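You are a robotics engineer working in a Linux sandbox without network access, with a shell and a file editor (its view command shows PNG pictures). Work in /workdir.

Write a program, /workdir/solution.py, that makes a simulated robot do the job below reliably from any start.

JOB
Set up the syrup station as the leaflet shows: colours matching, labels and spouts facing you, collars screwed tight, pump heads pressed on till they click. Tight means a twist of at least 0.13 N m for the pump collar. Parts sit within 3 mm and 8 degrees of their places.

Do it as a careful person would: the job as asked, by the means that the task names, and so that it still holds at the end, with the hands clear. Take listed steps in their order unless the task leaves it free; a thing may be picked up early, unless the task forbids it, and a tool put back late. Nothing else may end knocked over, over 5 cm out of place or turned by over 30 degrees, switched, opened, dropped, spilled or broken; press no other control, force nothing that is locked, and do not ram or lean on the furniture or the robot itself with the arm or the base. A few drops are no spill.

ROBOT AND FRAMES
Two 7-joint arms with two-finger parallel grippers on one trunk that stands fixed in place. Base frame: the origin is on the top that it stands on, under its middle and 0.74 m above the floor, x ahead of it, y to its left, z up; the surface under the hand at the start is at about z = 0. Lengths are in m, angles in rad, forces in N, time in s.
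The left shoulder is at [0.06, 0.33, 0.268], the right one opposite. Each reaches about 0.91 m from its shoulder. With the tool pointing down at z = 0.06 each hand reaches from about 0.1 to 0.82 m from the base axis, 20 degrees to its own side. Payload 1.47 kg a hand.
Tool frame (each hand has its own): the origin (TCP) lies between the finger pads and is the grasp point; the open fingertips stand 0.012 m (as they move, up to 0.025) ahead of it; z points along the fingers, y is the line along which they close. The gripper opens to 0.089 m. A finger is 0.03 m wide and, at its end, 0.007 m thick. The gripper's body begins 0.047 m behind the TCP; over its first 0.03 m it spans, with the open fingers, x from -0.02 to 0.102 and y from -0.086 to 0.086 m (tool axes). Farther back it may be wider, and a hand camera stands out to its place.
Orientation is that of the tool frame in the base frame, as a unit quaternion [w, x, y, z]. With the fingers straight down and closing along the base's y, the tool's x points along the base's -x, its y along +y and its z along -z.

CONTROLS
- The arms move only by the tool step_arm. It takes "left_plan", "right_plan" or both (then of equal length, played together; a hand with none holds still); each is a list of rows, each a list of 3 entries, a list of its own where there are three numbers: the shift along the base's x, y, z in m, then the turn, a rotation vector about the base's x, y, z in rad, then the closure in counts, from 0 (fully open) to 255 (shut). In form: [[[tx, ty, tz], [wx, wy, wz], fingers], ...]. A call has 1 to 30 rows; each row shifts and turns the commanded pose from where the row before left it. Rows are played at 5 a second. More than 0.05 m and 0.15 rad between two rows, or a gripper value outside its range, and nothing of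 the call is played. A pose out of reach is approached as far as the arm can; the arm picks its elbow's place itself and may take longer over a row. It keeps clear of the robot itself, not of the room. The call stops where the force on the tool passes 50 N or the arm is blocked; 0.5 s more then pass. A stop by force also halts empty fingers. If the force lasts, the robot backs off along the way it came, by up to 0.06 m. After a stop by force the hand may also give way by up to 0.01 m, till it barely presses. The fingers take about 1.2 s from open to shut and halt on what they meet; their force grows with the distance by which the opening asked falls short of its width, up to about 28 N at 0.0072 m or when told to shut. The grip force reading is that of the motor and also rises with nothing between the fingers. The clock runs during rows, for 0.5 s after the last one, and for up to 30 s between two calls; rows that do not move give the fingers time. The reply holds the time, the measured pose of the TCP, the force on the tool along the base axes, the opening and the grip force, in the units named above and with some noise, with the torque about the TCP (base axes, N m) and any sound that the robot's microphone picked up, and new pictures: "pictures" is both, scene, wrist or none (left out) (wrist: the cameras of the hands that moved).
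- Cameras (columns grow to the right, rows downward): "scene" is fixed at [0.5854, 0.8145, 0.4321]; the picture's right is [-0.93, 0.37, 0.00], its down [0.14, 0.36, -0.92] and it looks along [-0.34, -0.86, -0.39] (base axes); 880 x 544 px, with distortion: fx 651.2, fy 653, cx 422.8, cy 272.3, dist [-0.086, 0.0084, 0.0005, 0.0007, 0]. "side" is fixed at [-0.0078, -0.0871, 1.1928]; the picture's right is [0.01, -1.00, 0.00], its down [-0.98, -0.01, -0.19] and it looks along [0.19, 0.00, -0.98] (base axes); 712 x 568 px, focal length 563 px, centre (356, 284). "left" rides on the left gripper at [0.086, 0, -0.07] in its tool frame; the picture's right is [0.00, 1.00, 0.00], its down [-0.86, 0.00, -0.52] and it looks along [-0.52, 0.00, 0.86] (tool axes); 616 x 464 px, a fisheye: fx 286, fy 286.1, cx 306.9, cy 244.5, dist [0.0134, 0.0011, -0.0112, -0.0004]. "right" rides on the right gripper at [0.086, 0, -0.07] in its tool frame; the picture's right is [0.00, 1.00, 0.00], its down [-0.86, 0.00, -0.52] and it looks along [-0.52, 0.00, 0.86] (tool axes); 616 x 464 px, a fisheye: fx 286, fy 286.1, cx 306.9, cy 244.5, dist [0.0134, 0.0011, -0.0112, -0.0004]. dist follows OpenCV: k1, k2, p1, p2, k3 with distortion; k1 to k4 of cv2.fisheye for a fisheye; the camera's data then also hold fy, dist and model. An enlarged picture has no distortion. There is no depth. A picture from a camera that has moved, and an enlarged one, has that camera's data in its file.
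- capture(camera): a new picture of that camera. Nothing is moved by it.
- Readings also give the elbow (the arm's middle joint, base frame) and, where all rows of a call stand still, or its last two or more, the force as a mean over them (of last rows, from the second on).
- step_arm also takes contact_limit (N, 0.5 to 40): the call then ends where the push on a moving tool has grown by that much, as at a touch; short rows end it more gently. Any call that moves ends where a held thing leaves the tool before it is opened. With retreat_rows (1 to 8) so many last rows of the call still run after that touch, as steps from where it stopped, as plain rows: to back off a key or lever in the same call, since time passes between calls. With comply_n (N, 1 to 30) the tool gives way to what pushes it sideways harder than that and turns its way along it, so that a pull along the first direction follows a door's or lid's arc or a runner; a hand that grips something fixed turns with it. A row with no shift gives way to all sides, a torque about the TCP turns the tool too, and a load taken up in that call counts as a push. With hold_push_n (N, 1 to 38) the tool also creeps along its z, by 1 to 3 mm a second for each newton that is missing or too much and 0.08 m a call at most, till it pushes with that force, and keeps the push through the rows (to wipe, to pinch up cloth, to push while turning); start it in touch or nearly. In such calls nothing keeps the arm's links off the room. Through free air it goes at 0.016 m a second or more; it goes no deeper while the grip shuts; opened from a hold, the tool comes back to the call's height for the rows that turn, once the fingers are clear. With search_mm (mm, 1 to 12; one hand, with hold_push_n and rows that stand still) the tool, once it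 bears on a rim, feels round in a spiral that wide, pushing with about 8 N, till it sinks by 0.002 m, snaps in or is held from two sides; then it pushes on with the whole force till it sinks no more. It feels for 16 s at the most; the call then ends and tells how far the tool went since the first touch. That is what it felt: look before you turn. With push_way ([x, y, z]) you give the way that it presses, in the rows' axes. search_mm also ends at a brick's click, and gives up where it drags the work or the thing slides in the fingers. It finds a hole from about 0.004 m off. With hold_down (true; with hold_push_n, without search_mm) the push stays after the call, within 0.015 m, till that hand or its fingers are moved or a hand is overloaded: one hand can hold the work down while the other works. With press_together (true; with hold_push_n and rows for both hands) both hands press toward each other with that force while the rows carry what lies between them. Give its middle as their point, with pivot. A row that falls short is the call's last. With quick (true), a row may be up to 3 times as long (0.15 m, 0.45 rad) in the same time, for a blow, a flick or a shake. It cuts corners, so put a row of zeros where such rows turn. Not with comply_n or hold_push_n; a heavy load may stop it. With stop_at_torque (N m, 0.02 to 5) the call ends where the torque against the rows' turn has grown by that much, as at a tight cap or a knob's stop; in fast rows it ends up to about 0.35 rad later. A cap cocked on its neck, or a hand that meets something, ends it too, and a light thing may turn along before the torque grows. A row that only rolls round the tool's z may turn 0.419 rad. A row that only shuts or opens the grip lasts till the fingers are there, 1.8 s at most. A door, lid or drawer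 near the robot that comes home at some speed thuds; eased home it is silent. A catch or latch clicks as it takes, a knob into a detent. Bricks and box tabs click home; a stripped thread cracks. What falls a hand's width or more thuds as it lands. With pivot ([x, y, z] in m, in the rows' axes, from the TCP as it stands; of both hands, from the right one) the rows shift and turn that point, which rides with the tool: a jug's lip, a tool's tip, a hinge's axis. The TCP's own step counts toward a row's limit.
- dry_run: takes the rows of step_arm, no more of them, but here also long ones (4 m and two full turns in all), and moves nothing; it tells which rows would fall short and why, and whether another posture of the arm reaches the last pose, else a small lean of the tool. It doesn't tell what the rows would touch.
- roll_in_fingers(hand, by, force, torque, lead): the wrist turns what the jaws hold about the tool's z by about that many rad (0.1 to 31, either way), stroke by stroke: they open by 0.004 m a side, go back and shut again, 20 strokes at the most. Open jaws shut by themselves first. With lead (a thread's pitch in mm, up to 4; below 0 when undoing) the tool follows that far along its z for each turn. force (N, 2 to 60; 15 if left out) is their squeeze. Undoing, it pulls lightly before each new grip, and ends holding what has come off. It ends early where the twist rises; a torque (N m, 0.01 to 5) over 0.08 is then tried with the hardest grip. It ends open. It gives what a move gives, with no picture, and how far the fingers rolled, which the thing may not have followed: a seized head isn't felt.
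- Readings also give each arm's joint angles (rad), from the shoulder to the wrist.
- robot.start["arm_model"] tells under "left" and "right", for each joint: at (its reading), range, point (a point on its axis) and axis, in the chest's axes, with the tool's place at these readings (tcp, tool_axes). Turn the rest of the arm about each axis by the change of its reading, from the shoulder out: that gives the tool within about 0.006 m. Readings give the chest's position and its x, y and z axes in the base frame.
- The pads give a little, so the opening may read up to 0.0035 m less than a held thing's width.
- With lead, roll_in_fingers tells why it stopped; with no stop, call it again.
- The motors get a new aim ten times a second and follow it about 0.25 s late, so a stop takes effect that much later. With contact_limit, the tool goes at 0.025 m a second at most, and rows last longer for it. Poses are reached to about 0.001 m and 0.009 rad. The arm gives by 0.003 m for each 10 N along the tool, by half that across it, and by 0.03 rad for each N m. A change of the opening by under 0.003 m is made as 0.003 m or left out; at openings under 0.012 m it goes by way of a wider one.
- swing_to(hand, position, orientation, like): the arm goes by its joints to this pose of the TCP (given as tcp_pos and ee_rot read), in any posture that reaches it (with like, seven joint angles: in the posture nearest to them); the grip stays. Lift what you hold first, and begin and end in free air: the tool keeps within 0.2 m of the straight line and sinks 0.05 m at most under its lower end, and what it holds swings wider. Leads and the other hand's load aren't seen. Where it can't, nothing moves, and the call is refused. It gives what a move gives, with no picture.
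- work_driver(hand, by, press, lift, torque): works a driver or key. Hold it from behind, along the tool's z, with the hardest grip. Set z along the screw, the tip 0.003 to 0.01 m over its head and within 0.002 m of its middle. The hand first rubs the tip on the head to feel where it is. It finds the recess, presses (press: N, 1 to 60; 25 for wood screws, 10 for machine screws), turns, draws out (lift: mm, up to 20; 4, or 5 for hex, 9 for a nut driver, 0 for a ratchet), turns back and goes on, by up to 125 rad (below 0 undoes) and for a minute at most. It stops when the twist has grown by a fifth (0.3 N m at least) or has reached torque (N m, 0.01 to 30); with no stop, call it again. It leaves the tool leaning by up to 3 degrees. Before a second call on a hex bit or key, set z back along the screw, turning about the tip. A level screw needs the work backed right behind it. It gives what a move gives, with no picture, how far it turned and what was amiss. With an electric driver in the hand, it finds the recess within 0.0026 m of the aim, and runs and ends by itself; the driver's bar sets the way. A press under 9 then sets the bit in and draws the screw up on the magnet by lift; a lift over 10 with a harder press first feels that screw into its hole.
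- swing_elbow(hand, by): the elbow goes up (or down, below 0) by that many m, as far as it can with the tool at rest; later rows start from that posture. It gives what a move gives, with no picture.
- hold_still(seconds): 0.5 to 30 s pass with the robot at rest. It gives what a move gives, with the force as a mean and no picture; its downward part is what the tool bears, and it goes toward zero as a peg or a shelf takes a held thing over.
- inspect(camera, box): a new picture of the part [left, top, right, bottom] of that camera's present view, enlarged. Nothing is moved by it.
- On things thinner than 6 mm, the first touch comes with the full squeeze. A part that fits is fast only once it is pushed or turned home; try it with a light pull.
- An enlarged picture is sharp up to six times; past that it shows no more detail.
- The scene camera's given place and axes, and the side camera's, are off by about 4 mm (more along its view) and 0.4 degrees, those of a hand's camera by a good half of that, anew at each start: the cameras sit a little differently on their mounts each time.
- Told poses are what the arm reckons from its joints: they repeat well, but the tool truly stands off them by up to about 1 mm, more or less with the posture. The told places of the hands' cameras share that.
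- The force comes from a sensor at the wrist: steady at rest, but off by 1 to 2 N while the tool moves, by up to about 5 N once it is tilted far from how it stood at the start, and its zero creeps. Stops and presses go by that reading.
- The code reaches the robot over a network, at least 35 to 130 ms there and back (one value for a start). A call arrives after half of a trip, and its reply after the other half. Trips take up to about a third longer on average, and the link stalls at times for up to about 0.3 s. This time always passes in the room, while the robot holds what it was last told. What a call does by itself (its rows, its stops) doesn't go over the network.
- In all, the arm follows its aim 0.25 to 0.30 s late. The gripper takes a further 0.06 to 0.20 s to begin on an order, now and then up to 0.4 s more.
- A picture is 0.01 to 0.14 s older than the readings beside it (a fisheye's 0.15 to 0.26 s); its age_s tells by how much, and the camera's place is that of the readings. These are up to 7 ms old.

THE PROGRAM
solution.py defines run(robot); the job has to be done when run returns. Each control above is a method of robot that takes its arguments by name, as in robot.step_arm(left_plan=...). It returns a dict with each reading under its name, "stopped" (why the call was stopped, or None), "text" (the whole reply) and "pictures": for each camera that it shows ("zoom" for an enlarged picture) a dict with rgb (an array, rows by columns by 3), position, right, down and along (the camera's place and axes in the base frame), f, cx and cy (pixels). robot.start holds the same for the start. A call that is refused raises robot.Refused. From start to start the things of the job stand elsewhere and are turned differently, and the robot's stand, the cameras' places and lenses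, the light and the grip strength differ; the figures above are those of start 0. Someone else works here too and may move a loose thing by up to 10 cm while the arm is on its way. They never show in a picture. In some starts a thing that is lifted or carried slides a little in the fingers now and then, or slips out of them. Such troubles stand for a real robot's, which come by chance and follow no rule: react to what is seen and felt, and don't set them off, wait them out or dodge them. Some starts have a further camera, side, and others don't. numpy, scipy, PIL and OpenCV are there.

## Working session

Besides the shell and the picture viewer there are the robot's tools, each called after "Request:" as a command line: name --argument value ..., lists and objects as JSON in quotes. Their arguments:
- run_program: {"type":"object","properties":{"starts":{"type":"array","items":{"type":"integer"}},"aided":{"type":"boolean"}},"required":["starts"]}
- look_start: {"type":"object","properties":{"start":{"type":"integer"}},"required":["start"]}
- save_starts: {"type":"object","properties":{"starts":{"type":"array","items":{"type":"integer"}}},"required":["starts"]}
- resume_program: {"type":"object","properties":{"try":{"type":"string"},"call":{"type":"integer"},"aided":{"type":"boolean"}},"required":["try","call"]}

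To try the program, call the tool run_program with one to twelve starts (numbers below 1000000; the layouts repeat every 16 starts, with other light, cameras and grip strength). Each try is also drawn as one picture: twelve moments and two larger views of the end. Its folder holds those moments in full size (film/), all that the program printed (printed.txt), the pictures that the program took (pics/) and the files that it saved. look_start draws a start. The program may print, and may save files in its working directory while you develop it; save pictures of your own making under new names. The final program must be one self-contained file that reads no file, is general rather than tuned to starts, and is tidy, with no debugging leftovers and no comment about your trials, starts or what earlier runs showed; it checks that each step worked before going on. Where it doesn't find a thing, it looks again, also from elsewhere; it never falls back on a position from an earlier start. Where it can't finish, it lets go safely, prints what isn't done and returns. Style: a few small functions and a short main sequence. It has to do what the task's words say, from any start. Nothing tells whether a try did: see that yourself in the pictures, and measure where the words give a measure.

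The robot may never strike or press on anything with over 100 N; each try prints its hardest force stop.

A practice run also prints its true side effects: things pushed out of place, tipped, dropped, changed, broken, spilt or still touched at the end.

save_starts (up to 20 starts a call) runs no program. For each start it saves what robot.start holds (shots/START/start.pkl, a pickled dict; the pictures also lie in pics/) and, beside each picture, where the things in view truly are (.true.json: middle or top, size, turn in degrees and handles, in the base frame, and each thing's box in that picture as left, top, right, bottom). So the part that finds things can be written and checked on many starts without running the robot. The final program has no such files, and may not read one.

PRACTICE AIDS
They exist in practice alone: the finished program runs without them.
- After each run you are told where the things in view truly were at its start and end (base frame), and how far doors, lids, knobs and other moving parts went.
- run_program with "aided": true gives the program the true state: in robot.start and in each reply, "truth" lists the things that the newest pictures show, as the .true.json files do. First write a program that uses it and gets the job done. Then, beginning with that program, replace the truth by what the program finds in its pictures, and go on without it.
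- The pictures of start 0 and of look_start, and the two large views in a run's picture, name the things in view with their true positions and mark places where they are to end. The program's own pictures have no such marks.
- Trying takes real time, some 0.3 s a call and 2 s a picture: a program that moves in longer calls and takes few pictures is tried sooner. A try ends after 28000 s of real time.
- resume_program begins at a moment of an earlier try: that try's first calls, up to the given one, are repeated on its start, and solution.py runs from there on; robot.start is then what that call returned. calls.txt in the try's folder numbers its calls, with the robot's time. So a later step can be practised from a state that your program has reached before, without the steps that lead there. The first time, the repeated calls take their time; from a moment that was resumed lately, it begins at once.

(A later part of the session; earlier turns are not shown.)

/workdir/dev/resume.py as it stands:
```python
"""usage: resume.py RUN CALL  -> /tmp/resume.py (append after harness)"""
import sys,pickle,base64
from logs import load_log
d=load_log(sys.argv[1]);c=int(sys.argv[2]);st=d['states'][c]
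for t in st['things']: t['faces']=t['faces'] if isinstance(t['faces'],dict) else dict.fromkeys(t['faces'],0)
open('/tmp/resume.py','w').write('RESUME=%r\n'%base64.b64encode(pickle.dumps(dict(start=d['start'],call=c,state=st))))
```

```bash
. /workdir/dev/env; cd /workdir; cat src/8_*.py src/9_*.py; cat dev/harness.py; cat /tmp/exp.py; cat dev/build.sh dev/lg
```

```text
# ---------------------------------------------------------------- handling

def go_over(scene, thing, way, opening=None):
    """Takes the hand to the top of its way down, and checks that the rest of the way is in reach and clear."""
    if way.cost == np.inf:
        raise Failed(f"there is no room to handle the {thing}")
    arm, tool = way.arm, way.at @ way.grip
    scene.tried.append((arm, tool))
    if opening is not None:
        arm.jaws(opening)
    if not take_turn(scene, arm, way.joints):
        raise Failed(f"there is no way to the {thing}")
    rows = arm.rows_between(arm.aim, raised(tool, way.depth), 0.03) + arm.rows_between(raised(tool, way.depth), tool, 0.03)
    if "every row is in reach" not in scene.robot.dry_run(**{f"{arm.side}_plan": rows})["text"]:
        raise Failed(f"the {arm.side} hand can't get down to the {thing}")
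    scene.tried.pop()
    view = photograph(scene, arm)
    if arm.load and measure_load(scene, arm, view) and misfit(inverse(arm.grasp), way.grip, 0.008, 0.08):
        raise Failed(f"the {thing} has slid between the jaws")
    review(scene, arm, view)
    scene.tried.append((arm, tool))
    arm.way_out = way


def lower(arm, target, step=0.005):
    if not arm.move(target, step, contact_limit=6):
        raise Failed(f"the {arm.side} hand was stopped on its way down")


def holding(arm):
    return abs(arm.width - arm.rest.hold.width) < min(0.005, 0.6 * arm.rest.hold.width)


def notice_loss(arm):
    """Takes note of a part that is no longer between the jaws."""
    if arm.load and not holding(arm):
        print(f"The {arm.load} has slipped out of the jaws.")
        arm.load.found, arm.load.upset = False, True
        arm.load.setbacks += 1
        let_go(arm, arm.rest.hold.opening)


def withdraw(arm):
    """Goes back up to free air, the way that the hand came down."""
    way, arm.way_out = arm.way_out, None
    notice_loss(arm)
    for _ in range(2 if way else 0):
        rise = max((way.at @ way.grip)[2, 3] + way.depth - arm.aim[2, 3], 0)
        arrived = arm.move(raised(arm.aim, rise), 0.01) and arm.move(way.hover, 0.025)
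        notice_loss(arm)
        if arrived:
            return


def reach(scene, thing, way, opening):
    """Brings the jaws to their place on a thing, after a close look at it."""
    arm, landmark = way.arm, thing.landmark()
    go_over(scene, thing, way, opening)
    lower(arm, raised(way.at @ way.grip, way.depth))
    if not (there := locate(scene, arm, photograph(scene, arm), landmark, landmark.pose, FLAT / 2)):
        scene.doubt(landmark)
    if not there or misfit(thing.pose, way.at, 0.012, 0.2):
        raise Failed(f"the {thing} is not where it was")
    lower(arm, raised(thing.pose @ way.grip, way.depth))
    lower(arm, raised(thing.pose @ way.grip, 0.012))
    lower(arm, thing.pose @ way.grip, 0.003)


def square_up(arm):
    """Turns the jaws till they lie flat on a bottle's faces. Askew, they close less far."""
    hold, way, before = HOLDS["bottle"], 1, np.inf
    for _ in range(4):
        askew = (arm.width - hold.width) / 0.035
        if not 0.025 < askew < 0.4:
            return
        way, before = way if askew < before else -way, askew
        arm.jaws(hold.opening)
        arm.move(arm.aim @ arm.grasp @ pose(yaw=way * min(askew, 0.15)) @ inverse(arm.grasp), 0.01)
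        arm.jaws(hold.width - 0.012)


def grip(arm, thing, rest):
    arm.load, arm.rest, arm.patience = thing, rest, thing.setbacks + 2
    arm.grasp = arm.first_grasp = inverse(arm.aim) @ thing.pose
    arm.jaws(max(rest.hold.width - 0.012, 0))
    if thing.kind == "bottle" and upright(thing.pose):
        square_up(arm)
    if not holding(arm):
        let_go(arm, rest.hold.opening)
        raise Failed(f"the jaws missed the {thing}")


def let_go(arm, opening):
    arm.load = None
    arm.jaws(opening)


def pick(scene, thing):
    way, rest = way_to_pick(scene, thing, thing.pose), rest_of(thing.kind, thing.pose)
    reach(scene, thing, way, rest.hold.opening)
    grip(way.arm, thing, rest)
    thing.placed = False


def hand_over(scene, giver):
    """Passes a part that was not upright to the other hand, which takes it with the usual grip."""
    thing, taker = giver.load, scene.other(giver)
    rest, usual = RESTS[thing.kind][0], counter_grip(thing.kind, inverse(giver.first_grasp), giver.rest.hold.width)
    if usual is None or thing.setbacks > giver.patience:
        return set_down(scene, giver)
    give, take = meeting(scene, giver, usual)
    taker.jaws(rest.hold.opening)
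    if not (take_turn(scene, giver, give) and travel(scene, taker, take)):
        raise Failed(f"the hands can't meet to turn the {thing} over")
    measure_load(scene, giver, photograph(scene, giver))
    ready, target = taker.aim, thing.pose @ usual
    try:
        lower(taker, target @ pose(z=-0.03))
        lower(taker, target, 0.003)
        grip(taker, thing, rest)
        let_go(giver, giver.rest.hold.release)
        giver.move(giver.aim @ pose(z=-0.06), 0.005)
    finally:
        taker.move(ready, 0.005)
    scene.active = giver


def set_down(scene, arm):
    """Puts the held part down out of its place."""
    thing, way = arm.load, way_to_set_down(scene, arm)
    go_over(scene, thing, way)
    lower(arm, raised(way.at @ inverse(arm.grasp), way.depth))
    lower(arm, raised(way.at @ inverse(arm.grasp), 0.006))
    arm.move(raised(way.at @ inverse(arm.grasp), -0.002), 0.0015, contact_limit=5)
    let_go(arm, arm.rest.hold.release)
    thing.pose, thing.found = way.at, thing.setbacks <= arm.patience and not thing.faces


def line_up(scene, way):
    """Lines the held part up over its place, both seen in one picture. Gives the tool pose that seats it."""
    arm, thing, landmark = way.arm, way.arm.load, way.arm.load.base.landmark()
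    offset, target = inverse(thing.goal()) @ way.at, way.at @ inverse(arm.grasp)
    for _ in range(3):
        lower(arm, raised(target, way.depth))
        view = photograph(scene, arm)
        if not measure_load(scene, arm, view):
            raise Failed(f"the {thing} can't be made out between the jaws")
        if not locate(scene, arm, view, landmark, landmark.pose, FLAT / 3):
            scene.doubt(landmark)
            raise Failed(f"the {landmark} can't be made out under the {thing}")
        lag = pose(*(arm.aim - arm.tool)[:2, 3])
        target = lag @ thing.goal() @ offset @ inverse(arm.grasp)
        if not misfit(raised(target, way.depth), arm.aim, 0.002, 0.03):
            break
    lower(arm, raised(target, way.depth))
    return target


def seat(arm, target):
    """Lowers the held part till the tool is at the target; where it meets a rim, it feels for the way in."""
    kind = arm.load.kind
    lower(arm, raised(target, ENTRY[kind] + 0.005))
    arm.move(raised(target, -0.002), 0.003 if kind == "pump" else 0.002, contact_limit=6)
    high = lambda: arm.tool[2, 3] > target[2, 3] + (-0.001 if kind == "head" else 0.003)
    for options in ({"rows": 6}, {"search_mm": 4}):
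        if high():
            arm.push(14 if kind == "head" else 7, **options)
    if high():
        raise Failed(f"the {arm.load} did not go into its place")


def slide_in(arm, target):
    """Dips the further end of a tray into its place and slides it up to the wall there, so that the other end will fall in."""
    tray, end = target @ arm.grasp, -np.sign(inverse(arm.grasp)[1, 3])
    dipped = tray @ pose(y=-0.004 * end, roll=-0.055 * end) @ inverse(arm.grasp)
    lower(arm, raised(dipped, 0.012))
    arm.move(dipped, 0.002, contact_limit=6)
    if arm.tool[2, 3] > dipped[2, 3] + 0.004:
        raise Failed(f"the {arm.load} did not go into its place")
    if arm.move(pose(*0.012 * end * tray[:3, 1]) @ arm.aim, 0.0005, contact_limit=3.5):
        arm.move(pose(*-0.008 * end * tray[:3, 1]) @ arm.aim, 0.002)


def put(scene, arm):
    """Puts the held part in its place, or else down where it can be looked at and taken with a better grip."""
    thing = arm.load
    if thing.setbacks:
        measure_load(scene, arm, photograph(scene, arm))
    way = way_in(scene, arm, thing, inverse(arm.grasp))
    if thing.kind != "pump" and (way.cost > DETOUR + 1 or thing.setbacks > arm.patience or thing.faces) or way.cost == np.inf:
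        return set_down(scene, arm)
    go_over(scene, thing, way)
    (slide_in if thing.kind in TRAYS else seat)(arm, line_up(scene, way))
    let_go(arm, HOLDS[thing.kind].release)
    thing.pose, thing.placed = thing.loose(), True
    if thing.kind == "bottle":
        thing.faces = dict(zip(FACES, (0.2, 0, 0, 0)))
    if thing.kind not in TRAYS:
        check(scene, arm, thing)


def check(scene, arm, thing):
    """Makes sure by a picture from above that a part is at its place."""
    withdraw(arm)
    if not locate(scene, arm, photograph(scene, arm), thing, thing.pose, FLAT / 4) or not thing.is_seat(thing.pose):
        thing.found = thing.placed = scene.rack.found = False
        thing.upset = True
        raise Failed(f"the {thing} does not sit right")


def poise(scene, thing):
    """Brings the shut fingertips to just above the middle of a part that is in its place. Gives the arm."""
    way = way_to_work(scene, thing, Hold(0, 0, 0, TOPS[thing.kind] + 0.013))
    reach(scene, thing, way, 0)
    return way.arm


def proud(arm, thing):
    """How far a part stands above its place, felt with the shut fingertips."""
    level = thing.goal()[2, 3] + TOPS[thing.kind] + fingertip(0)
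    arm.move(raised(arm.aim, level - 0.004 - arm.aim[2, 3]), 0.001, contact_limit=4)
    return arm.tool[2, 3] - level


def bed_in(scene, tray):
    """Feels whether a tray lies flat in its place, and rubs it in if it has caught on the rim."""
    arm = poise(scene, tray)
    for search in (3, 5, 0):
        if (height := proud(arm, tray)) < 0.0008 or not search:
            break
        arm.push(6, search_mm=search)
        arm.move(raised(arm.aim, 0.006), 0.003)
    if not -0.003 < height < 0.0008:
        tray.pose, tray.placed, tray.found = raised(tray.goal(), HOLDS[tray.kind].spare), False, height > 0
        raise Failed(f"the {tray} does not lie flat")


def screw(scene, collar):
    """Screws a collar down till it is tight."""
    way = way_to_work(scene, collar, HOLDS["collar"])
    reach(scene, collar, way, HOLDS["collar"].opening)
    arm, start = way.arm, way.arm.tool[2, 3]
    reply = arm.read(scene.robot.roll_in_fingers(hand=arm.side, by=20, force=15, torque=0.2, lead=3))
    arm.aim = arm.tool
    arm.jaws(HOLDS["collar"].opening)
    collar.pose = raised(collar.pose, arm.tool[2, 3] - start)
    if "rose to the torque" not in str(reply["stopped"]) or collar.pose[2, 3] > collar.goal()[2, 3] + 0.002:
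        raise Failed("a collar is not tight yet")


def align(scene, head):
    """Turns a head, where it sits, so that its spout comes round to the front."""
    way = way_to_work(scene, head, HOLDS["head"])
    reach(scene, head, way, HOLDS["head"].opening)
    arm, askew = way.arm, np.clip(heading(inverse(head.goal()) @ head.pose), -0.3, 0.3)
    grip(arm, head, RESTS["head"][0])
    arm.move(head.pose @ pose(yaw=-askew) @ inverse(arm.grasp), 0.01, stop_at_torque=0.5)
    let_go(arm, HOLDS["head"].release)
    check(scene, arm, head)


def press(scene, head):
    """Presses a head, harder and harder, till it clicks."""
    arm = poise(scene, head)
    if proud(arm, head) > 0.002:
        for force in (12, 22, 30, 38):
            if "heard" in arm.push(force, 8):
                break
        arm.move(raised(arm.aim, 0.035), 0.005)
    height = proud(arm, head)
    head.pose = raised(head.pose, head.goal()[2, 3] + height - head.pose[2, 3])
    if height > 0.002:
        raise Failed(f"the {head} did not click")
    check(scene, arm, head)


# ---------------------------------------------------------------- the job

FINISHES = {"pan": bed_in, "grate": bed_in, "collar": screw, "head": press}


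def get_bearings(scene):
    """Finds the rack and sets both hands' cameras by it."""
    for arm in scene.arms:
        arm.move(raised(arm.tool, max(VIEW_HEIGHT - arm.tool[2, 3], 0)))
    waiting = [scene.active, scene.other(scene.active)]
    for _ in range(6):
        with suppress(Failed):
            find(scene, [scene.rack])
            calibrate(scene, waiting[0])
            waiting.pop(0)
        if not waiting:
            return
    raise Stuck("the cameras can't be set by the rack")


def advance(scene, part):
    """Does the next thing that a part needs: into a hand, the right way up, into its place, fast."""
    find(scene, scene.things)
    if arm := scene.holder(part):
        (put if upright(arm.rest.pose) else hand_over)(scene, arm)
    elif not part.sits():
        (align if part.placed and part.kind == "head" else pick)(scene, part)
    else:
        if part.kind in FINISHES:
            FINISHES[part.kind](scene, part)
        part.done = part.sits()


def do_step(scene, parts):
    """Does one step of the leaflet. A part that gives trouble is tried again after the others."""
    for _ in range(25 * len(parts)):
        part = min(parts, key=lambda part: (part.done, not scene.holder(part), part.setbacks))
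        if part.done:
            return
        try:
            advance(scene, part)
        except Failed as trouble:
            print(f"Trying again: {trouble}")
            part.setbacks += 1
        for arm in scene.arms:
            withdraw(arm)
        if part.done:
            scene.tried.clear()
    raise Stuck(f"the {part} won't go into its place")


def finish(scene):
    """Puts down whatever is still held and takes the hands clear."""
    for arm in scene.arms:
        for _ in range(3):
            with suppress(Failed):
                if arm.load:
                    set_down(scene, arm)
            withdraw(arm)
        if arm.load:
            top = arm.aim
            arm.move(raised(top, -top[2, 3]), 0.002, contact_limit=4)
            let_go(arm, arm.rest.hold.release)
            arm.move(top, 0.01)
    for arm in (scene.active, scene.other(scene.active)):
        with suppress(Failed):
            park(scene, arm)


def run(robot):
    scene = Scene(robot)
    try:
        get_bearings(scene)
        for parts in scene.steps:
            do_step(scene, parts)
    except Stuck as trouble:
        print(f"Stopped: {trouble}")
    finish(scene)
    left = [str(part) for parts in scene.steps for part in parts if not part.done]
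    print("Not done: " + ", ".join(left) if left else "The syrup station is set up.")


# ======================================================== DEV HARNESS
import pickle, time, hashlib, traceback, base64, sys
np.set_printoptions(precision=1, suppress=True, linewidth=200)
KIND={'syrup rack':'rack','pump stand':'stand','leaflet':'leaflet','drip pan':'pan','drip grate':'grate','syrup pump':'pump','pump collar':'collar','pump head':'head'}
H=dict(calls=0,time=0,truth=[],fits=[],states={},scene=None,events=[])
def true_pose(t):
    k=KIND.get(t['name'],'bottle');T=pose(*t['centre'][:2],t['foot_top_z'][0],np.radians(t['yaw']+90))
    if k=='head': T=T@pose(0.0225)
    if k=='pump': T=T@pose(z=0.088)
    return k,T
_print=print;LOG=open('log.txt','w');SUMMARY=[]
def log(*a): _print(f"[{H['calls']} {H['time']:.0f}s]",*a,file=LOG,flush=True)
def print(*a): log('***',*a);SUMMARY.append(f"[{H['calls']}] "+' '.join(map(str,a)).replace('Trying again: ',''))
def off_truth(thing,T):
    c=[(norm(U[:3,3]-T[:3,3]),U,t) for t in H['truth'] for k,U in [true_pose(t)] if k==thing.kind]
    if not c: return 'no truth'
    d,U,t=min(c,key=lambda x:x[0]);n=SYMMETRY.get(thing.kind,1);a=(heading(T)-heading(U)+np.pi/n)%(2*np.pi/n)-np.pi/n
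    return f"err {(T-U)[:3,3]*1e3} "+(f"{np.degrees(a):.1f}deg " if n<12 else '')+(f"tilt {t['tilt']}" if t['tilt'] else '')+(' !!' if d>.003 and thing.kind!='leaflet' else '')
class Proxy:
    def __init__(s,r,start): s._r=r;s.start=start;s.Refused=r.Refused
    def __getattr__(s,name):
        f=getattr(s._r,name)
        def call(**k):
            H['calls']+=1
            try: r=f(**k)
            except s._r.Refused as e: H['calls']-=1;log('REFUSED',name,str(e)[:200],np.array(k.get('like',0))*10,np.array(k.get('position',0))*1e3);raise
            H['time']=r.get('time',H['time'])
            if 'hold_push_n' in k or name=='roll_in_fingers': log('PUSH',k.get('hold_push_n'),k.get('search_mm'),[np.array(r[a+'_tcp_pos'])*1e3 for a in('left','right') if a+'_plan' in k],[x for x in r['text'].split('\n') if not x.startswith(('left_','right_','chest','time'))],[np.array(r[a+'_contact_force']) for a in('left','right') if a+'_plan' in k])
            if name=='swing_to' and (dev:=np.abs(np.array(r[k['hand']+'_joint angles'])-k['like']).max())>.15: log('SWING off by %.2f'%dev)
            if name=='capture' and 'truth' in r: H['truth']=r['truth']
            if r.get('stopped') or 'heard' in r or 'out of reach' in r['text'] or name=='dry_run' and 'every row' not in r['text']:
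                log(name,'stopped:',str(r.get('stopped')).replace('the force on the tool changed by as much as was asked','touch').split(';')[0],'heard:',r.get('heard'),[np.array(r[a+'_contact_force']) for a in('left','right') if a+'_plan' in k and a+'_contact_force' in r],r['text'][:300] if name=='dry_run' or 'out of reach' in r['text'] else '')
            return r
        return call
def flat_solids(ss): return [(s.low,s.high,s.radius,s.at,s.profile) for s in ss]
def flat_view(v): return dict(pic={k:x for k,x in v.picture.items() if k!='rgb'},key=hashlib.md5(np.ascontiguousarray(v.picture['rgb']).tobytes()).hexdigest(),camera=v.camera,mount=v.mount,blinds=flat_solids(v.blinds))
_fit=fit
def fit(views,thing,start,freedom,others=(),pivot=None,slop=np.zeros(6)):
    r=_fit(views,thing,start,freedom,others,pivot,slop);who=[sys._getframe(i).f_code.co_name for i in range(1,7)]
    H['fits'].append(dict(call=H['calls'],who=who,kind=thing.kind,colour=thing.colour,placed=thing.placed,views=[flat_view(v) for v in views],start=start,freedom=freedom,others=flat_solids(others),pivot=pivot,slop=slop,result=r,truth=H['truth']))
    H['last']=r
    return r
_photograph=photograph
def photograph(scene,arm):
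    v=_photograph(scene,arm);H['events'].append(dict(call=H['calls'],view=flat_view(v),truth=H['truth'],who=sys._getframe(1).f_code.co_name,state=state_of(scene)));return v
_match=match
def match(*a,**k):
    H['match']=_match(*a,**k);return H['match']
_trace_spout=trace_spout
def trace_spout(*a,**k):
    H['match']=_trace_spout(*a,**k);return H['match']
_locate=locate
def locate(scene,arm,view,thing,T,*a,**k):
    ok=_locate(scene,arm,view,thing,T,*a,**k);U,share=H['match'][:2]
    log(' ',sys._getframe(1).f_code.co_name,'locate',arm.side[0],thing,'ok' if ok else 'NO',f'{share:.2f} at',U[:3,3]*1e3,'moved',(U-T)[:3,3]*1e3,off_truth(thing,U));return ok
_measure_load=measure_load
def measure_load(scene,arm,view,*a,**k):
    G=arm.grasp
    try: return _measure_load(scene,arm,view,*a,**k)
    finally:
        U=arm.load.pose;log('  load',arm.load,' '.join('%.2f'%f['result'][1] for f in H['fits'] if f['call']==H['calls'] and 'measure_load' in f['who'][:3]),'shift',(arm.grasp-G)[:3,3]*1e3,'turn',np.degrees(Rotation.from_matrix(arm.grasp[:3,:3]@G[:3,:3].T).as_rotvec()),'width %.1f'%(arm.width*1e3),off_truth(arm.load,U))
def traced(name,before=None,after=None):
    f=globals()[name]
    def g(*a,**k):
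        if before: log(name,before(*a,**k))
        t=time.process_time();r=f(*a,**k)
        if after: log(name,'->',after(r,*a,**k),'cpu %.1f'%(time.process_time()-t))
        return r
    globals()[name]=g
def way_text(w):
    if w.cost==np.inf: return 'NONE'
    T=w.at@w.grip;return f"{w.arm.side[0]} c{w.cost:.1f} pitch{np.degrees(np.arccos(min(1,-T[2,2]))):.0f} sw{w.joints[2]:.1f} sh{norm(w.hover[:2,3]-T[:2,3])*100:.0f} at {T[:3,3]*1e3}"
def state_of(S):
    ix=lambda t:None if t is None else S.things.index(t)
    return dict(things=[{k:(dict(v) if k=='faces' else v.copy() if isinstance(v,np.ndarray) else v) for k,v in vars(t).items() if k not in('base',)} for t in S.things],active=S.arms.index(S.active),
                arms=[dict(load=ix(a.load),**{k:getattr(a,k) for k in('closure','grasp','first_grasp','aim','mount','mount_error','tool','joints','width','patience')},rest=[r is a.rest for r in RESTS[a.load.kind]].index(True) if a.load else 0) for a in S.arms])
_advance=advance
def advance(scene,part):
    H['scene']=scene;H['states'][H['calls']]=state_of(scene);log('==== advance',part,scene.things.index(part),'cpu %.0f'%time.process_time(),'rss',H.get('rss'))
    dump()
    if STOP and STOP(scene,part) or H['time']>LIMIT: raise KeyboardInterrupt
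    return _advance(scene,part)
traced('go_over',lambda S,t,w,*a,**k:f'{t} {way_text(w)}')
traced('choose_view',None,lambda r,S,*a,**k:f'{S.active.side} {S.active.tool[:3,3]*1e3} yaw {np.degrees(heading(S.active.tool)):.0f}')
traced('calibrate',None,lambda r,S,a:f"{a.side} share {H['last'][1]:.2f} mount {a.mount_error[:3,3]*1e3} {Rotation.from_matrix(a.mount_error[:3,:3]).as_rotvec()*1e3} rack {off_truth(S.rack,S.rack.pose)}")
traced('read_label',None,lambda r,S,a,v,b:f"{b} faces {[round(float(x),2) for x in b.faces.values()]} "+(str([round(np.degrees(heading(inverse(true_pose(t)[1])@b.pose))) for t in H['truth'] if 'bottle' in t['name'] and norm(np.array(t['centre'][:2])-b.pose[:2,3])<.02]) if not b.faces else ''))
traced('grip',None,lambda r,a,t,x:f'width {a.width*1e3:.1f}')
traced('proud',None,lambda r,a,t:f'{t} {r*1e3:.1f} force {a.force}')
traced('slide_in',None,lambda r,a,T:f"tool-target {(a.tool-T)[:3,3]*1e3} force {a.force}")
traced('seat',None,lambda r,a,T:f"tool-target {(a.tool-T)[:3,3]*1e3} force {a.force}")
STOP=None;RESUME=None;LIMIT=3600
def dump():
    import resource
    with open('log.pkl','ab') as f: pickle.dump(dict(fits=H['fits'],events=H['events'],states=H['states'],start=H['keep']),f)
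    H.update(fits=[],events=[],states={},rss=resource.getrusage(0).ru_maxrss//1024)
_run=run
def run(robot):
    start=robot.start
    if RESUME:
        saved=pickle.loads(base64.b64decode(RESUME));start=dict(saved['start'],**{k:v for k,v in robot.start.items() if k!='pictures'});H['calls']=saved['call']
    P=Proxy(robot,start);H['truth']=start.get('truth',[])
    keep={k:v for k,v in start.items() if k!='pictures'};keep['pictures']={c:dict(p,rgb=np.zeros_like(p['rgb'])[:,:,:0]) for c,p in start['pictures'].items() if c in('left','right')}
    H['keep']=keep
    try:
        if not RESUME: return _run(P)
        S=Scene(P);st=saved['state'];S.active=S.arms[st['active']]
        for t,d in zip(S.things,st['things']): vars(t).update({k:v for k,v in d.items() if k not in('tone','seat')})
        for a,d in zip(S.arms,st['arms']): vars(a).update(d);a.load=None if d['load'] is None else S.things[d['load']];a.rest=a.load and RESTS[a.load.kind][d['rest']]
        S.parked={S.other(a):a.body(berths(S,a)[0],BERTH) for a in S.arms}
        try:
            for parts in S.steps: do_step(S,parts)
        except Stuck as e: print('Stopped:',e)
        finish(S);print('left',[str(p) for ps in S.steps for p in ps if not p.done])
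    except KeyboardInterrupt: log('stop asked')
    except Exception: print(traceback.format_exc()[-1200:])
    finally:
        dump();log('end cpu %.0f'%time.process_time());_print(' | '.join(SUMMARY)[-700:])

def press(scene, head):
    arm = poise(scene, head);top=arm.aim
    for name in ('comply','servo','plain'):
        proud(arm, head);log('VARIANT',name,arm.tool[:3,3]*1e3,arm.force);start=arm.tool;f0=arm.force
        try:
            for force in (8, 16, 22, 28, 33, 38, 38):
                if name=='comply': r=arm.push(force, 8, comply_n=1.5)
                elif name=='plain': r=arm.push(force, 8)
                else:
                    d=(start-arm.tool)[:2,3]+0.00025*(arm.force-f0)[:2]
                    r=arm.play([[[d[0]/2,d[1]/2,0],[0,0,0],arm.closure]]*2+[[[0,0,0],[0,0,0],arm.closure]]*6,hold_push_n=force,push_way=[0,0,-1]);arm.aim=arm.tool
                log('   turn',np.degrees(Rotation.from_matrix(arm.tool[:3,:3]@start[:3,:3].T).as_rotvec()),'torque',np.array(r[arm.side+'_torque'])*10)
        except scene.robot.Refused as e: log('refused',e)
        arm.move(raised(arm.aim, 0.035), 0.005);log('after',(arm.tool-arm.aim)[:3,3]*1e3);arm.settle();arm.aim=arm.tool;arm.move(top,0.005)
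    raise KeyboardInterrupt
#!/bin/sh
cd /workdir && cat src/[0-9]*.py "$@" > solution.py && python -c "import ast;ast.parse(open('solution.py').read())" && wc -l solution.py
#!/bin/sh
# usage: lg RUN FROM TO [width]
grep -v read_label /workdir/runs/$1/log.txt | awk -F'[[ ]' -v a=$2 -v b=$3 '$2>=a && $2<=b' | sed -e 's/ cpu [0-9.]*$//' -e 's/heard: None//' -e 's/array//g' -e 's/step_arm stopped: stopped//' -e 's/  */ /g' | cut -c1-${4:-170}
```

```bash
. /workdir/dev/env; cd /workdir; echo "FINISHES['head']=press
LIMIT=2000" >> /tmp/exp.py; python dev/resume.py 024_start3 762; dev/build.sh dev/harness.py /tmp/resume.py /tmp/exp.py; dev/lg 024_start3 740 800 | head -40; dev/lg 026_start3 762 830 | head -40
```

```text
1771 solution.py
[742 1284s] load green head 0.95 0.96 0.95 shift [ 0.7 -1.2 -1. ] turn [-0. -0.1 1.6] width 28.2 err [ 0.8 -0.7 1.5] -0.7deg tilt 1
[746 1286s] load green head 0.95 0.96 0.95 shift [-0.1 -0. -0. ] turn [0. 0. 0.1] width 28.2 err [ 1.6 -1.2 2. ] -0.4deg tilt 1
[747 1286s] line_up locate l pump ok 0.77 at [346.9 -0.9 132. ] moved [-1.7 -1. 0. ] err [ 0.9 -0.9 -0. ] 
[751 1289s] load green head 0.97 shift [ 0. 0.2 -0. ] turn [-0. -0. -0.] width 28.2 err [ 1. -0.7 2.2] -0.4deg tilt 1
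[752 1289s] line_up locate l pump ok 0.75 at [347.1 -0.8 132. ] moved [0.2 0.1 0. ] err [ 1.1 -0.8 -0. ] 
[755 1293s] in row 5 (left hand): touch [([ 0.4, 0.7, -0.9])] 
[756 1295s] PUSH 14 None [([347.7, -0.7, 203.8])] ["left joints allow a turn about the tool's z of: [1.047, -4.887]"] [([-1.1, 2.6, 6.2])]
[756 1295s] seat -> tool-target [ 0.3 -1.1 -2.6] force [-1.1 2.6 6.2]
[762 1300s] check locate l green head ok 0.91 at [348.7 -0.8 164. ] moved [ 1.6 -0. 0. ] err [ 2.2 -0.2 -0. ] -0.4deg tilt 1
[762 1300s] ==== advance green head 12 cpu 105 rss 208
[762 1300s] go_over green head r c0.2 pitch0 sw0.0 sh0 at [348.7 -0.8 229.5]
[766 1309s] SWING off by 0.22
[769 1316s] SWING off by 0.36
[770 1318s] SWING off by 0.15
[778 1324s] reach locate r green head ok 0.84 at [347. -0.4 164. ] moved [-1.8 0.4 0. ] err [ 0.5 0.2 -0. ] 0.1deg tilt 1
[782 1332s] in row 16 (right hand): touch [([-1.1, -0.3, 0.5])] 
[782 1332s] proud -> green head 4.9 force [-1.1 -0.3 0.5]
[783 1334s] PUSH 12 None [([348.6, 1.3, 216.6])] ["right joints allow a turn about the tool's z of: [4.887, -1.222]"] [([-2.6, -0.7, 12.1])]
[784 1337s] PUSH 22 None [([348.9, 2.5, 215.7])] ["right joints allow a turn about the tool's z of: [4.887, -1.222]"] [([-3.2, -2.1, 21.4])]
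[785 1339s] PUSH 30 None [([349.5, 3. , 215.5])] ["right joints allow a turn about the tool's z of: [4.887, -1.222]"] [([-5.4, -4.5, 29.7])]
[786 1341s] PUSH 38 None [([350.2, 4.3, 215.4])] ["right joints allow a turn about the tool's z of: [4.712, -1.222]"] [([-7.1, -6. , 37.6])]
[788 1347s] in row 15 (right hand): touch [([-1.2, -0.4, 0.7])] 
[788 1347s] proud -> green head 3.0 force [-1.2 -0.4 0.7]
[788 1347s] *** Trying again: the green head did not click
[790 1349s] ==== advance yellow head 13 cpu 106 rss 208
[790 1349s] go_over yellow head r c0.7 pitch0 sw0.0 sh0 at [451.9 57.3 38.5]
[800 1370s] reach locate r yellow head ok 0.93 at [451. 58.7 0. ] moved [-0.9 1.4 0. ] err [-1.1 -0.3 0. ] 0.6deg 
[762 0s] ==== advance green head 12 cpu 1 rss None
[762 0s] go_over green head l c0.0 pitch0 sw0.0 sh0 at [348.7 -0.8 229.5]
[771 1309s] reach locate l green head ok 0.88 at [346.3 1.2 164. ] moved [-2.4 2.1 0. ] err [-0.2 1.8 -0. ] -0.4deg tilt 1
[775 1317s] in row 17 (left hand): touch [([ 0.5, 1. , -0.8])] 
[775 1317s] proud -> green head 4.1 force [ 0.5 1. -0.8]
[776 1319s] PUSH 12 None [([347.1, 0.7, 215.8])] ["left joints allow a turn about the tool's z of: [2.793, -3.142]"] [([-0.8, 3.3, 11.9])]
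[777 1322s] PUSH 22 None [([347.3, 0.9, 210.8])] ["left joints allow a turn about the tool's z of: [2.793, -3.142]", 'heard: snap'] [([-2.2, 4.2, 12.6])]
[777 1322s] step_arm stopped: None heard: snap [([-2.2, 4.2, 12.6])] 
[779 1330s] in row 28 (left hand): touch [([ 0.2, 0.9, -0.5])] 
[779 1330s] proud -> green head -1.6 force [ 0.2 0.9 -0.5]
[784 1333s] check locate l green head ok 0.82 at [346.6 1.9 157.9] moved [0.3 0.7 0. ] err [ 0.1 2.5 -2.1] -0.3deg !!
[784 1333s] ==== advance yellow head 13 cpu 3 rss 91
[784 1333s] go_over yellow head l c0.3 pitch0 sw0.0 sh0 at [451.9 57.3 38.5]
[794 1352s] reach locate l yellow head ok 0.93 at [450. 59.3 0. ] moved [-1.9 2. 0. ] err [-2. 0.4 0. ] 0.2deg 
[798 1357s] grip -> width 28.2
[800 1360s] ==== advance yellow head 13 cpu 6 rss 122
[800 1360s] go_over yellow head l c0.2 pitch0 sw0.0 sh0 at [349. -87.5 207.5]
[801 1363s] SWING off by 0.15
[802 1366s] SWING off by 0.16
[806 1367s] load yellow head 0.86 0.89 0.89 0.88 0.88 0.86 shift [ 0.7 -1.3 -0.9] turn [-0. -0.1 1.3] width 28.2 err [ 1.6 -1.6 1.9] -0.5deg tilt 1
[810 1371s] load yellow head 0.80 0.86 0.86 0.73 0.85 0.46 0.49 0.87 shift [ 1. -0.3 -0.9] turn [-0. -0.1 0.4] width 28.2 err [ 0.6 -1.8 2.4] -0.6deg tilt 1 !!
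[811 1371s] line_up locate l pump ok 0.70 at [347.8 -90.6 132. ] moved [-1.2 -3.2 0. ] err [-0.2 -1.6 -0. ] 
[815 1374s] load yellow head 0.86 0.87 0.87 0.87 0.68 0.86 shift [-1.2 0.5 0.7] turn [ 0. 0.1 -0.2] width 28.2 err [ 1.2 -0.9 1.7] -0.3deg tilt 1
[816 1374s] line_up locate l pump ok 0.76 at [348. -90.6 132. ] moved [0.2 0. 0. ] err [-0. -1.6 -0. ] 
[820 1380s] PUSH 14 None [([349.7, -91.5, 203. ])] ["left joints allow a turn about the tool's z of: [0.524, -5.585]"] [([-2.7, 3.9, 14.3])]
[820 1380s] seat -> tool-target [ 0.7 -1.9 -3.3] force [-2.7 3.9 14.3]
[826 1385s] check locate l yellow head ok 0.78 at [349.2 -91. 164. ] moved [ 1.2 -0.4 0. ] err [ 1.7 -1.4 -0. ] -0.4deg tilt 1
[826 1385s] ==== advance yellow head 13 cpu 9 rss 124
[826 1385s] go_over yellow head r c0.0 pitch0 sw0.0 sh0 at [349.2 -91. 229.5]
[828 1390s] SWING off by 0.22
[829 1393s] SWING off by 0.77
[830 1395s] SWING off by 0.17
```

Request:
resume_program --try "024_start3" --call 762 --aided true

```text
start 3: the program ran to its end; ended at 1386 s after 45 calls; force stops 1, the hardest at 50 N; side effects: none; picture: runs/027_start3/film.png
truly, at the start (base frame, m): drip pan middle [0.193, 0.282, 0.008], turned -91.0 degrees; drip grate middle [0.3, 0.341, 0.01], turned -100.0 degrees; small grenadine bottle middle [0.416, 0.273, 0.061], turned 19.0 degrees; syrup pump middle [0.356, -0.214, 0.076], turned -92.0 degrees; small mint bottle middle [0.039, 0.106, 0.061], turned -15.0 degrees; syrup pump middle [0.353, -0.289, 0.076], turned -92.0 degrees; small lemon bottle middle [0.548, 0.407, 0.061], turned 117.0 degrees; syrup pump middle [0.35, -0.364, 0.076], turned -92.0 degrees; pump collar middle [0.138, 0.016, 0.009], turned 52.0 degrees; pump head middle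 [0.362, -0.461, 0.014], turned -58.0 degrees; pump collar middle [0.432, -0.187, 0.009], turned 36.0 degrees; pump head middle [0.244, -0.262, 0.024], turned -78.0 degrees; pump collar middle [0.172, 0.095, 0.009], turned 30.0 degrees; pump head middle [0.464, 0.078, 0.014], turned 148.0 degrees; pump stand middle [0.288, -0.286, 0.05], turned -92.0 degrees; syrup rack middle [0.312, 0.0, 0.021], turned -90.0 degrees
truly, at the end (base frame, m): drip pan middle [0.27, -0.002, 0.018], turned 90.0 degrees; drip grate middle [0.271, -0.002, 0.024], turned 90.0 degrees; small grenadine bottle middle [0.347, 0.087, 0.071], turned -90.0 degrees; syrup pump middle [0.346, 0.087, 0.107], turned -60.0 degrees; small mint bottle middle [0.348, -0.002, 0.071], turned -90.0 degrees; syrup pump middle [0.348, -0.002, 0.107], turned -16.0 degrees; small lemon bottle middle [0.347, -0.089, 0.071], turned -88.0 degrees; syrup pump middle [0.348, -0.09, 0.107], turned -61.0 degrees; pump collar middle [0.347, -0.089, 0.129], turned 10.0 degrees; pump head middle [0.324, 0.087, 0.178], turned -91.0 degrees; pump collar middle [0.347, 0.087, 0.129], turned 58.0 degrees; pump head middle [0.325, -0.002, 0.173], turned -90.0 degrees; pump collar middle [0.348, -0.002, 0.129], turned -16.0 degrees; pump head middle [0.464, 0.078, 0.014], turned 148.0 degrees; syrup rack middle [0.312, -0.001, 0.021], turned -90.0 degrees; leaflet middle [0.629, -0.015, 0.133], turned -91.0 degrees
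```

```bash
. /workdir/dev/env; cd /workdir; dev/lg 027_start3 762 830 260| sed -e 's/\["[a-z]* joints allow[^"]*"/[/' | head -70
```

```text
[762 0s] ==== advance green head 12 cpu 0 rss None
[762 0s] go_over green head l c0.0 pitch0 sw0.0 sh0 at [348.7 -0.8 229.5]
[771 1309s] reach locate l green head ok 0.87 at [346.3 1.2 164. ] moved [-2.4 2. 0. ] err [-0.2 1.8 -0. ] -0.4deg tilt 1
[775 1317s] in row 15 (left hand): touch [([ 0.3, 1. , -0.9])] 
[775 1317s] proud -> green head 4.0 force [ 0.3 1. -0.9]
[775 1317s] VARIANT comply [346.6 0.9 216. ] [ 0.3 1. -0.9]
[776 1319s] PUSH 8 None [([347. , 0.7, 215.8])] [] [([0.8, 1.1, 7.9])]
[776 1319s] turn [ 0.3 -0. 0. ] torque [-0.8 1.2 0.7]
[777 1321s] PUSH 16 None [([347.5, 0.9, 215.2])] [] [([-0.4, 1. , 15.3])]
[777 1321s] turn [0.2 0.1 0. ] torque [-0.4 1.7 0.4]
[778 1324s] PUSH 22 None [([346.8, 1.4, 210.5])] [, 'heard: snap', 'stops so far: 1, the hardest at 50 N', 'stopped in row 8 (left hand): the force on the tool passed its limit at 50 N (the readi
[778 1324s] in row 8 (left hand): the force on the tool passed its limit at 50 N (the readings are from after the stop) heard: snap [([ 0.6, 0.5, -0.5])] 
[778 1324s] turn [-0.1 -0.1 -0. ] torque [-0.4 0.8 0.5]
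[779 1326s] PUSH 28 None [([346.9, 1.3, 210.2])] [, 'stops so far: 1, the hardest at 50 N'] [([ 0.2, 2.9, 25.8])]
[779 1326s] turn [-0.2 -0.3 0. ] torque [0.3 1.5 0.3]
[780 1328s] PUSH 33 None [([346.8, 1.4, 210.2])] [, 'stops so far: 1, the hardest at 50 N'] [([-1.4, 2.2, 34.5])]
[780 1328s] turn [-0.2 -0.6 0. ] torque [-0.5 1.6 0.4]
[781 1330s] PUSH 38 None [([346.7, 1.5, 210.1])] [, 'stops so far: 1, the hardest at 50 N'] [([ 0.1, 0.4, 37.6])]
[781 1330s] turn [-0.4 -0.7 0. ] torque [-0.8 1.1 0.3]
[782 1332s] PUSH 38 None [([346.7, 1.6, 210.1])] [, 'stops so far: 1, the hardest at 50 N'] [([ 0.2, 0.4, 37.6])]
[782 1332s] turn [-0.4 -0.7 0. ] torque [-0.9 1.2 0.4]
[783 1335s] after [ -6.1 6.9 -27. ]
[786 1342s] in row 21 (left hand): touch [([ 0.5, 0.3, -0.8])] 
[786 1342s] proud -> green head -1.4 force [ 0.5 0.3 -0.8]
[786 1342s] VARIANT servo [346.3 1. 210.6] [ 0.5 0.3 -0.8]
[787 1344s] PUSH 8 None [([347. , 0.2, 210.7])] [, 'stops so far: 1, the hardest at 50 N'] [([-2.1, 3.5, 9.3])]
[787 1344s] turn [-0.1 -0.1 0. ] torque [0.7 1.8 0.5]
[788 1346s] PUSH 16 None [([346.5, 0.7, 210.5])] [, 'stops so far: 1, the hardest at 50 N'] [([-2. , 3.4, 15.3])]
[788 1346s] turn [-0.3 -0.3 0. ] torque [1.3 1.9 0.3]
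[789 1348s] PUSH 22 None [([346.5, 1.3, 210.4])] [, 'stops so far: 1, the hardest at 50 N'] [([-3.2, 3.7, 22.4])]
[789 1348s] turn [-0.5 -0.5 0. ] torque [1.4 2.3 0.5]
[790 1350s] PUSH 28 None [([346.2, 1.4, 210.3])] [, 'stops so far: 1, the hardest at 50 N'] [([-2.1, 4.5, 27.8])]
[790 1350s] turn [-0.9 -0.8 0. ] torque [1.3 1.8 0.3]
[791 1352s] PUSH 33 None [([346.3, 1.3, 210.3])] [, 'stops so far: 1, the hardest at 50 N'] [([-3.2, 6. , 32.7])]
[791 1352s] turn [-0.9 -0.8 0. ] torque [1.9 2.3 0.4]
[792 1355s] PUSH 38 None [([346.1, 1.5, 210.2])] [, 'stops so far: 1, the hardest at 50 N'] [([-2.3, 5.3, 36.9])]
[792 1355s] turn [-1.2 -1.2 0. ] torque [1.3 1.9 0.3]
[793 1357s] PUSH 38 None [([346.1, 1.5, 210.2])] [, 'stops so far: 1, the hardest at 50 N'] [([-2.5, 5.5, 38.5])]
[793 1357s] turn [-1.2 -1.2 0. ] torque [1.4 1.9 0.3]
[794 1359s] after [ -5.2 5.5 -25. ]
[797 1366s] in row 21 (left hand): touch [([ 0.6, 0.6, -1. ])] 
[797 1366s] proud -> green head -1.4 force [ 0.6 0.6 -1. ]
[797 1366s] VARIANT plain [346.3 1.1 210.6] [ 0.6 0.6 -1. ]
[798 1368s] PUSH 8 None [([346.5, 0.6, 210.6])] [, 'stops so far: 1, the hardest at 50 N'] [([-1. , 2.8, 7.3])]
[798 1368s] turn [-0.1 -0.2 0. ] torque [0.5 1.6 0.3]
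[799 1371s] PUSH 16 None [([347.9, 0.4, 210.7])] [, 'stops so far: 1, the hardest at 50 N'] [([-3.3, 5.4, 17.6])]
[799 1371s] turn [-0.2 -0.3 0. ] torque [1.1 2.7 0.4]
[800 1373s] PUSH 22 None [([348. , 0.3, 210.6])] [, 'stops so far: 1, the hardest at 50 N'] [([-4.2, 7.5, 22.6])]
[800 1373s] turn [-0.1 -0.4 0. ] torque [2.4 2.9 0.3]
[801 1375s] PUSH 28 None [([348.2, -0. , 210.6])] [, 'stops so far: 1, the hardest at 50 N'] [([-4.7, 8.7, 27.4])]
[801 1375s] turn [-0.1 -0.5 0. ] torque [2.6 3.1 0.1]
[802 1377s] PUSH 33 None [([349.4, -0.5, 210.8])] [, 'stops so far: 1, the hardest at 50 N'] [([-6.2, 9.6, 32.7])]
[802 1377s] turn [-0.2 -0.6 0. ] torque [3.1 3.8 0.3]
[803 1379s] PUSH 38 None [([349.3, -0.6, 210.7])] [, 'stops so far: 1, the hardest at 50 N'] [([-7. , 10.7, 38.6])]
[803 1379s] turn [-0.4 -0.7 0. ] torque [3.7 4.1 0.3]
[804 1382s] PUSH 38 None [([349.3, -0.9, 210.7])] [, 'stops so far: 1, the hardest at 50 N'] [([-8.7, 11.6, 39.3])]
[804 1382s] turn [-0.2 -0.6 0. ] torque [4.1 4.3 0.2]
[805 1384s] after [ -3.2 2.4 -23.4]
[807 1386s] stop asked
[807 1386s] end
```

```bash
. /workdir/dev/env; cd /workdir; for r in runs/024_start* runs/020_start4; do echo $r; grep "PUSH.*snap" $r/log.txt | sed -e 's/\["[a-z]* joints allow[^"]*"/[/' -e 's/array//g' -e 's/  */ /g' | cut -c1-220; done; cat runs/027_start3/printed.txt | head
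```

```text
runs/024_start0
runs/024_start1
[633 1118s] PUSH 30 None [([490.5, 199.9, 211.9])] [, 'heard: snap'] [([-7.3, 2.2, 31.1])]
[725 1254s] PUSH 22 None [([362. , 80.7, 211.7])] [, 'heard: snap'] [([-3.9, 3.1, 23.4])]
[790 1346s] PUSH 30 None [([424.4, 144.8, 211. ])] [, 'heard: snap'] [([-3.7, -3.2, 29.6])]
runs/024_start2
[657 1103s] PUSH 30 None [([ 346.4, -164.2, 210.6])] [, 'heard: snap', 'stops so far: 1, the hardest at 50 N', 'stopped in row 4 (left hand): the force on the tool passed its limit at 50 N (the readings are from after th
[724 1198s] PUSH 30 None [([ 348.7, -250.2, 211.1])] [, 'heard: snap', 'stops so far: 1, the hardest at 50 N'] [([-5.6, -1.7, 28.8])]
[788 1278s] PUSH 30 None [([ 355.2, -338.2, 211.4])] [, 'heard: snap', 'stops so far: 1, the hardest at 50 N'] [([-8.7, -3.3, 30.2])]
runs/024_start3
[848 1437s] PUSH 30 None [([347.7, -91.7, 210.8])] [, 'heard: snap'] [([-7.1, 6.8, 30.7])]
[897 1509s] PUSH 22 None [([347.3, 0.6, 211.5])] [, 'heard: snap'] [([-5.7, -5.9, 21.7])]
[919 1539s] PUSH 22 None [([345.2, 88.5, 211.4])] [, 'heard: snap'] [([-5.2, -5.1, 21.9])]
runs/024_start5
runs/024_start6
[683 1159s] PUSH 38 None [([352.5, 335.2, 211.5])] [, 'head pan, tilt: [0.469, 1.08]', 'heard: snap', 'stops so far: 1, the hardest at 55 N', 'stopped in row 4 (left hand): the force on the tool passed its limit at 55 N 
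[765 1283s] PUSH 30 None [([349.3, 250.9, 211.2])] [, 'head pan, tilt: [0.469, 1.08]', 'heard: snap', 'stops so far: 1, the hardest at 55 N'] [([-6.7, 6.3, 29.7])]
[837 1392s] PUSH 22 None [([348. , 162.1, 211.4])] [, 'head pan, tilt: [0.469, 1.08]', 'heard: snap', 'stops so far: 1, the hardest at 55 N'] [([-7.9, 5.9, 23.5])]
runs/024_start7
[750 1328s] PUSH 30 None [([348.6, 39.8, 212. ])] [, 'heard: snap'] [([-5.9, -6.3, 30.2])]
[942 1603s] PUSH 22 None [([351.8, -47.3, 212.1])] [, 'heard: snap'] [([-4.2, -3.9, 22.4])]
[971 1650s] PUSH 30 None [([ 346.7, -138.8, 211. ])] [, 'heard: snap'] [([-3.5, 4.9, 25.1])]
runs/024_start8
runs/020_start4
[858 1859s] PUSH 30 None [([346.8, 37.5, 211.8])] [, 'heard: snap'] [([-6.3, 6. , 30.6])]
[927 2054s] PUSH 22 None [([346.1, -51.4, 211.8])] [, 'heard: snap'] [([-3.9, 3.9, 22.4])]
[1010 2226s] PUSH 30 None [([ 346.6, -141.1, 212. ])] [, 'heard: snap'] [([-7.2, 6.6, 30.3])]
```

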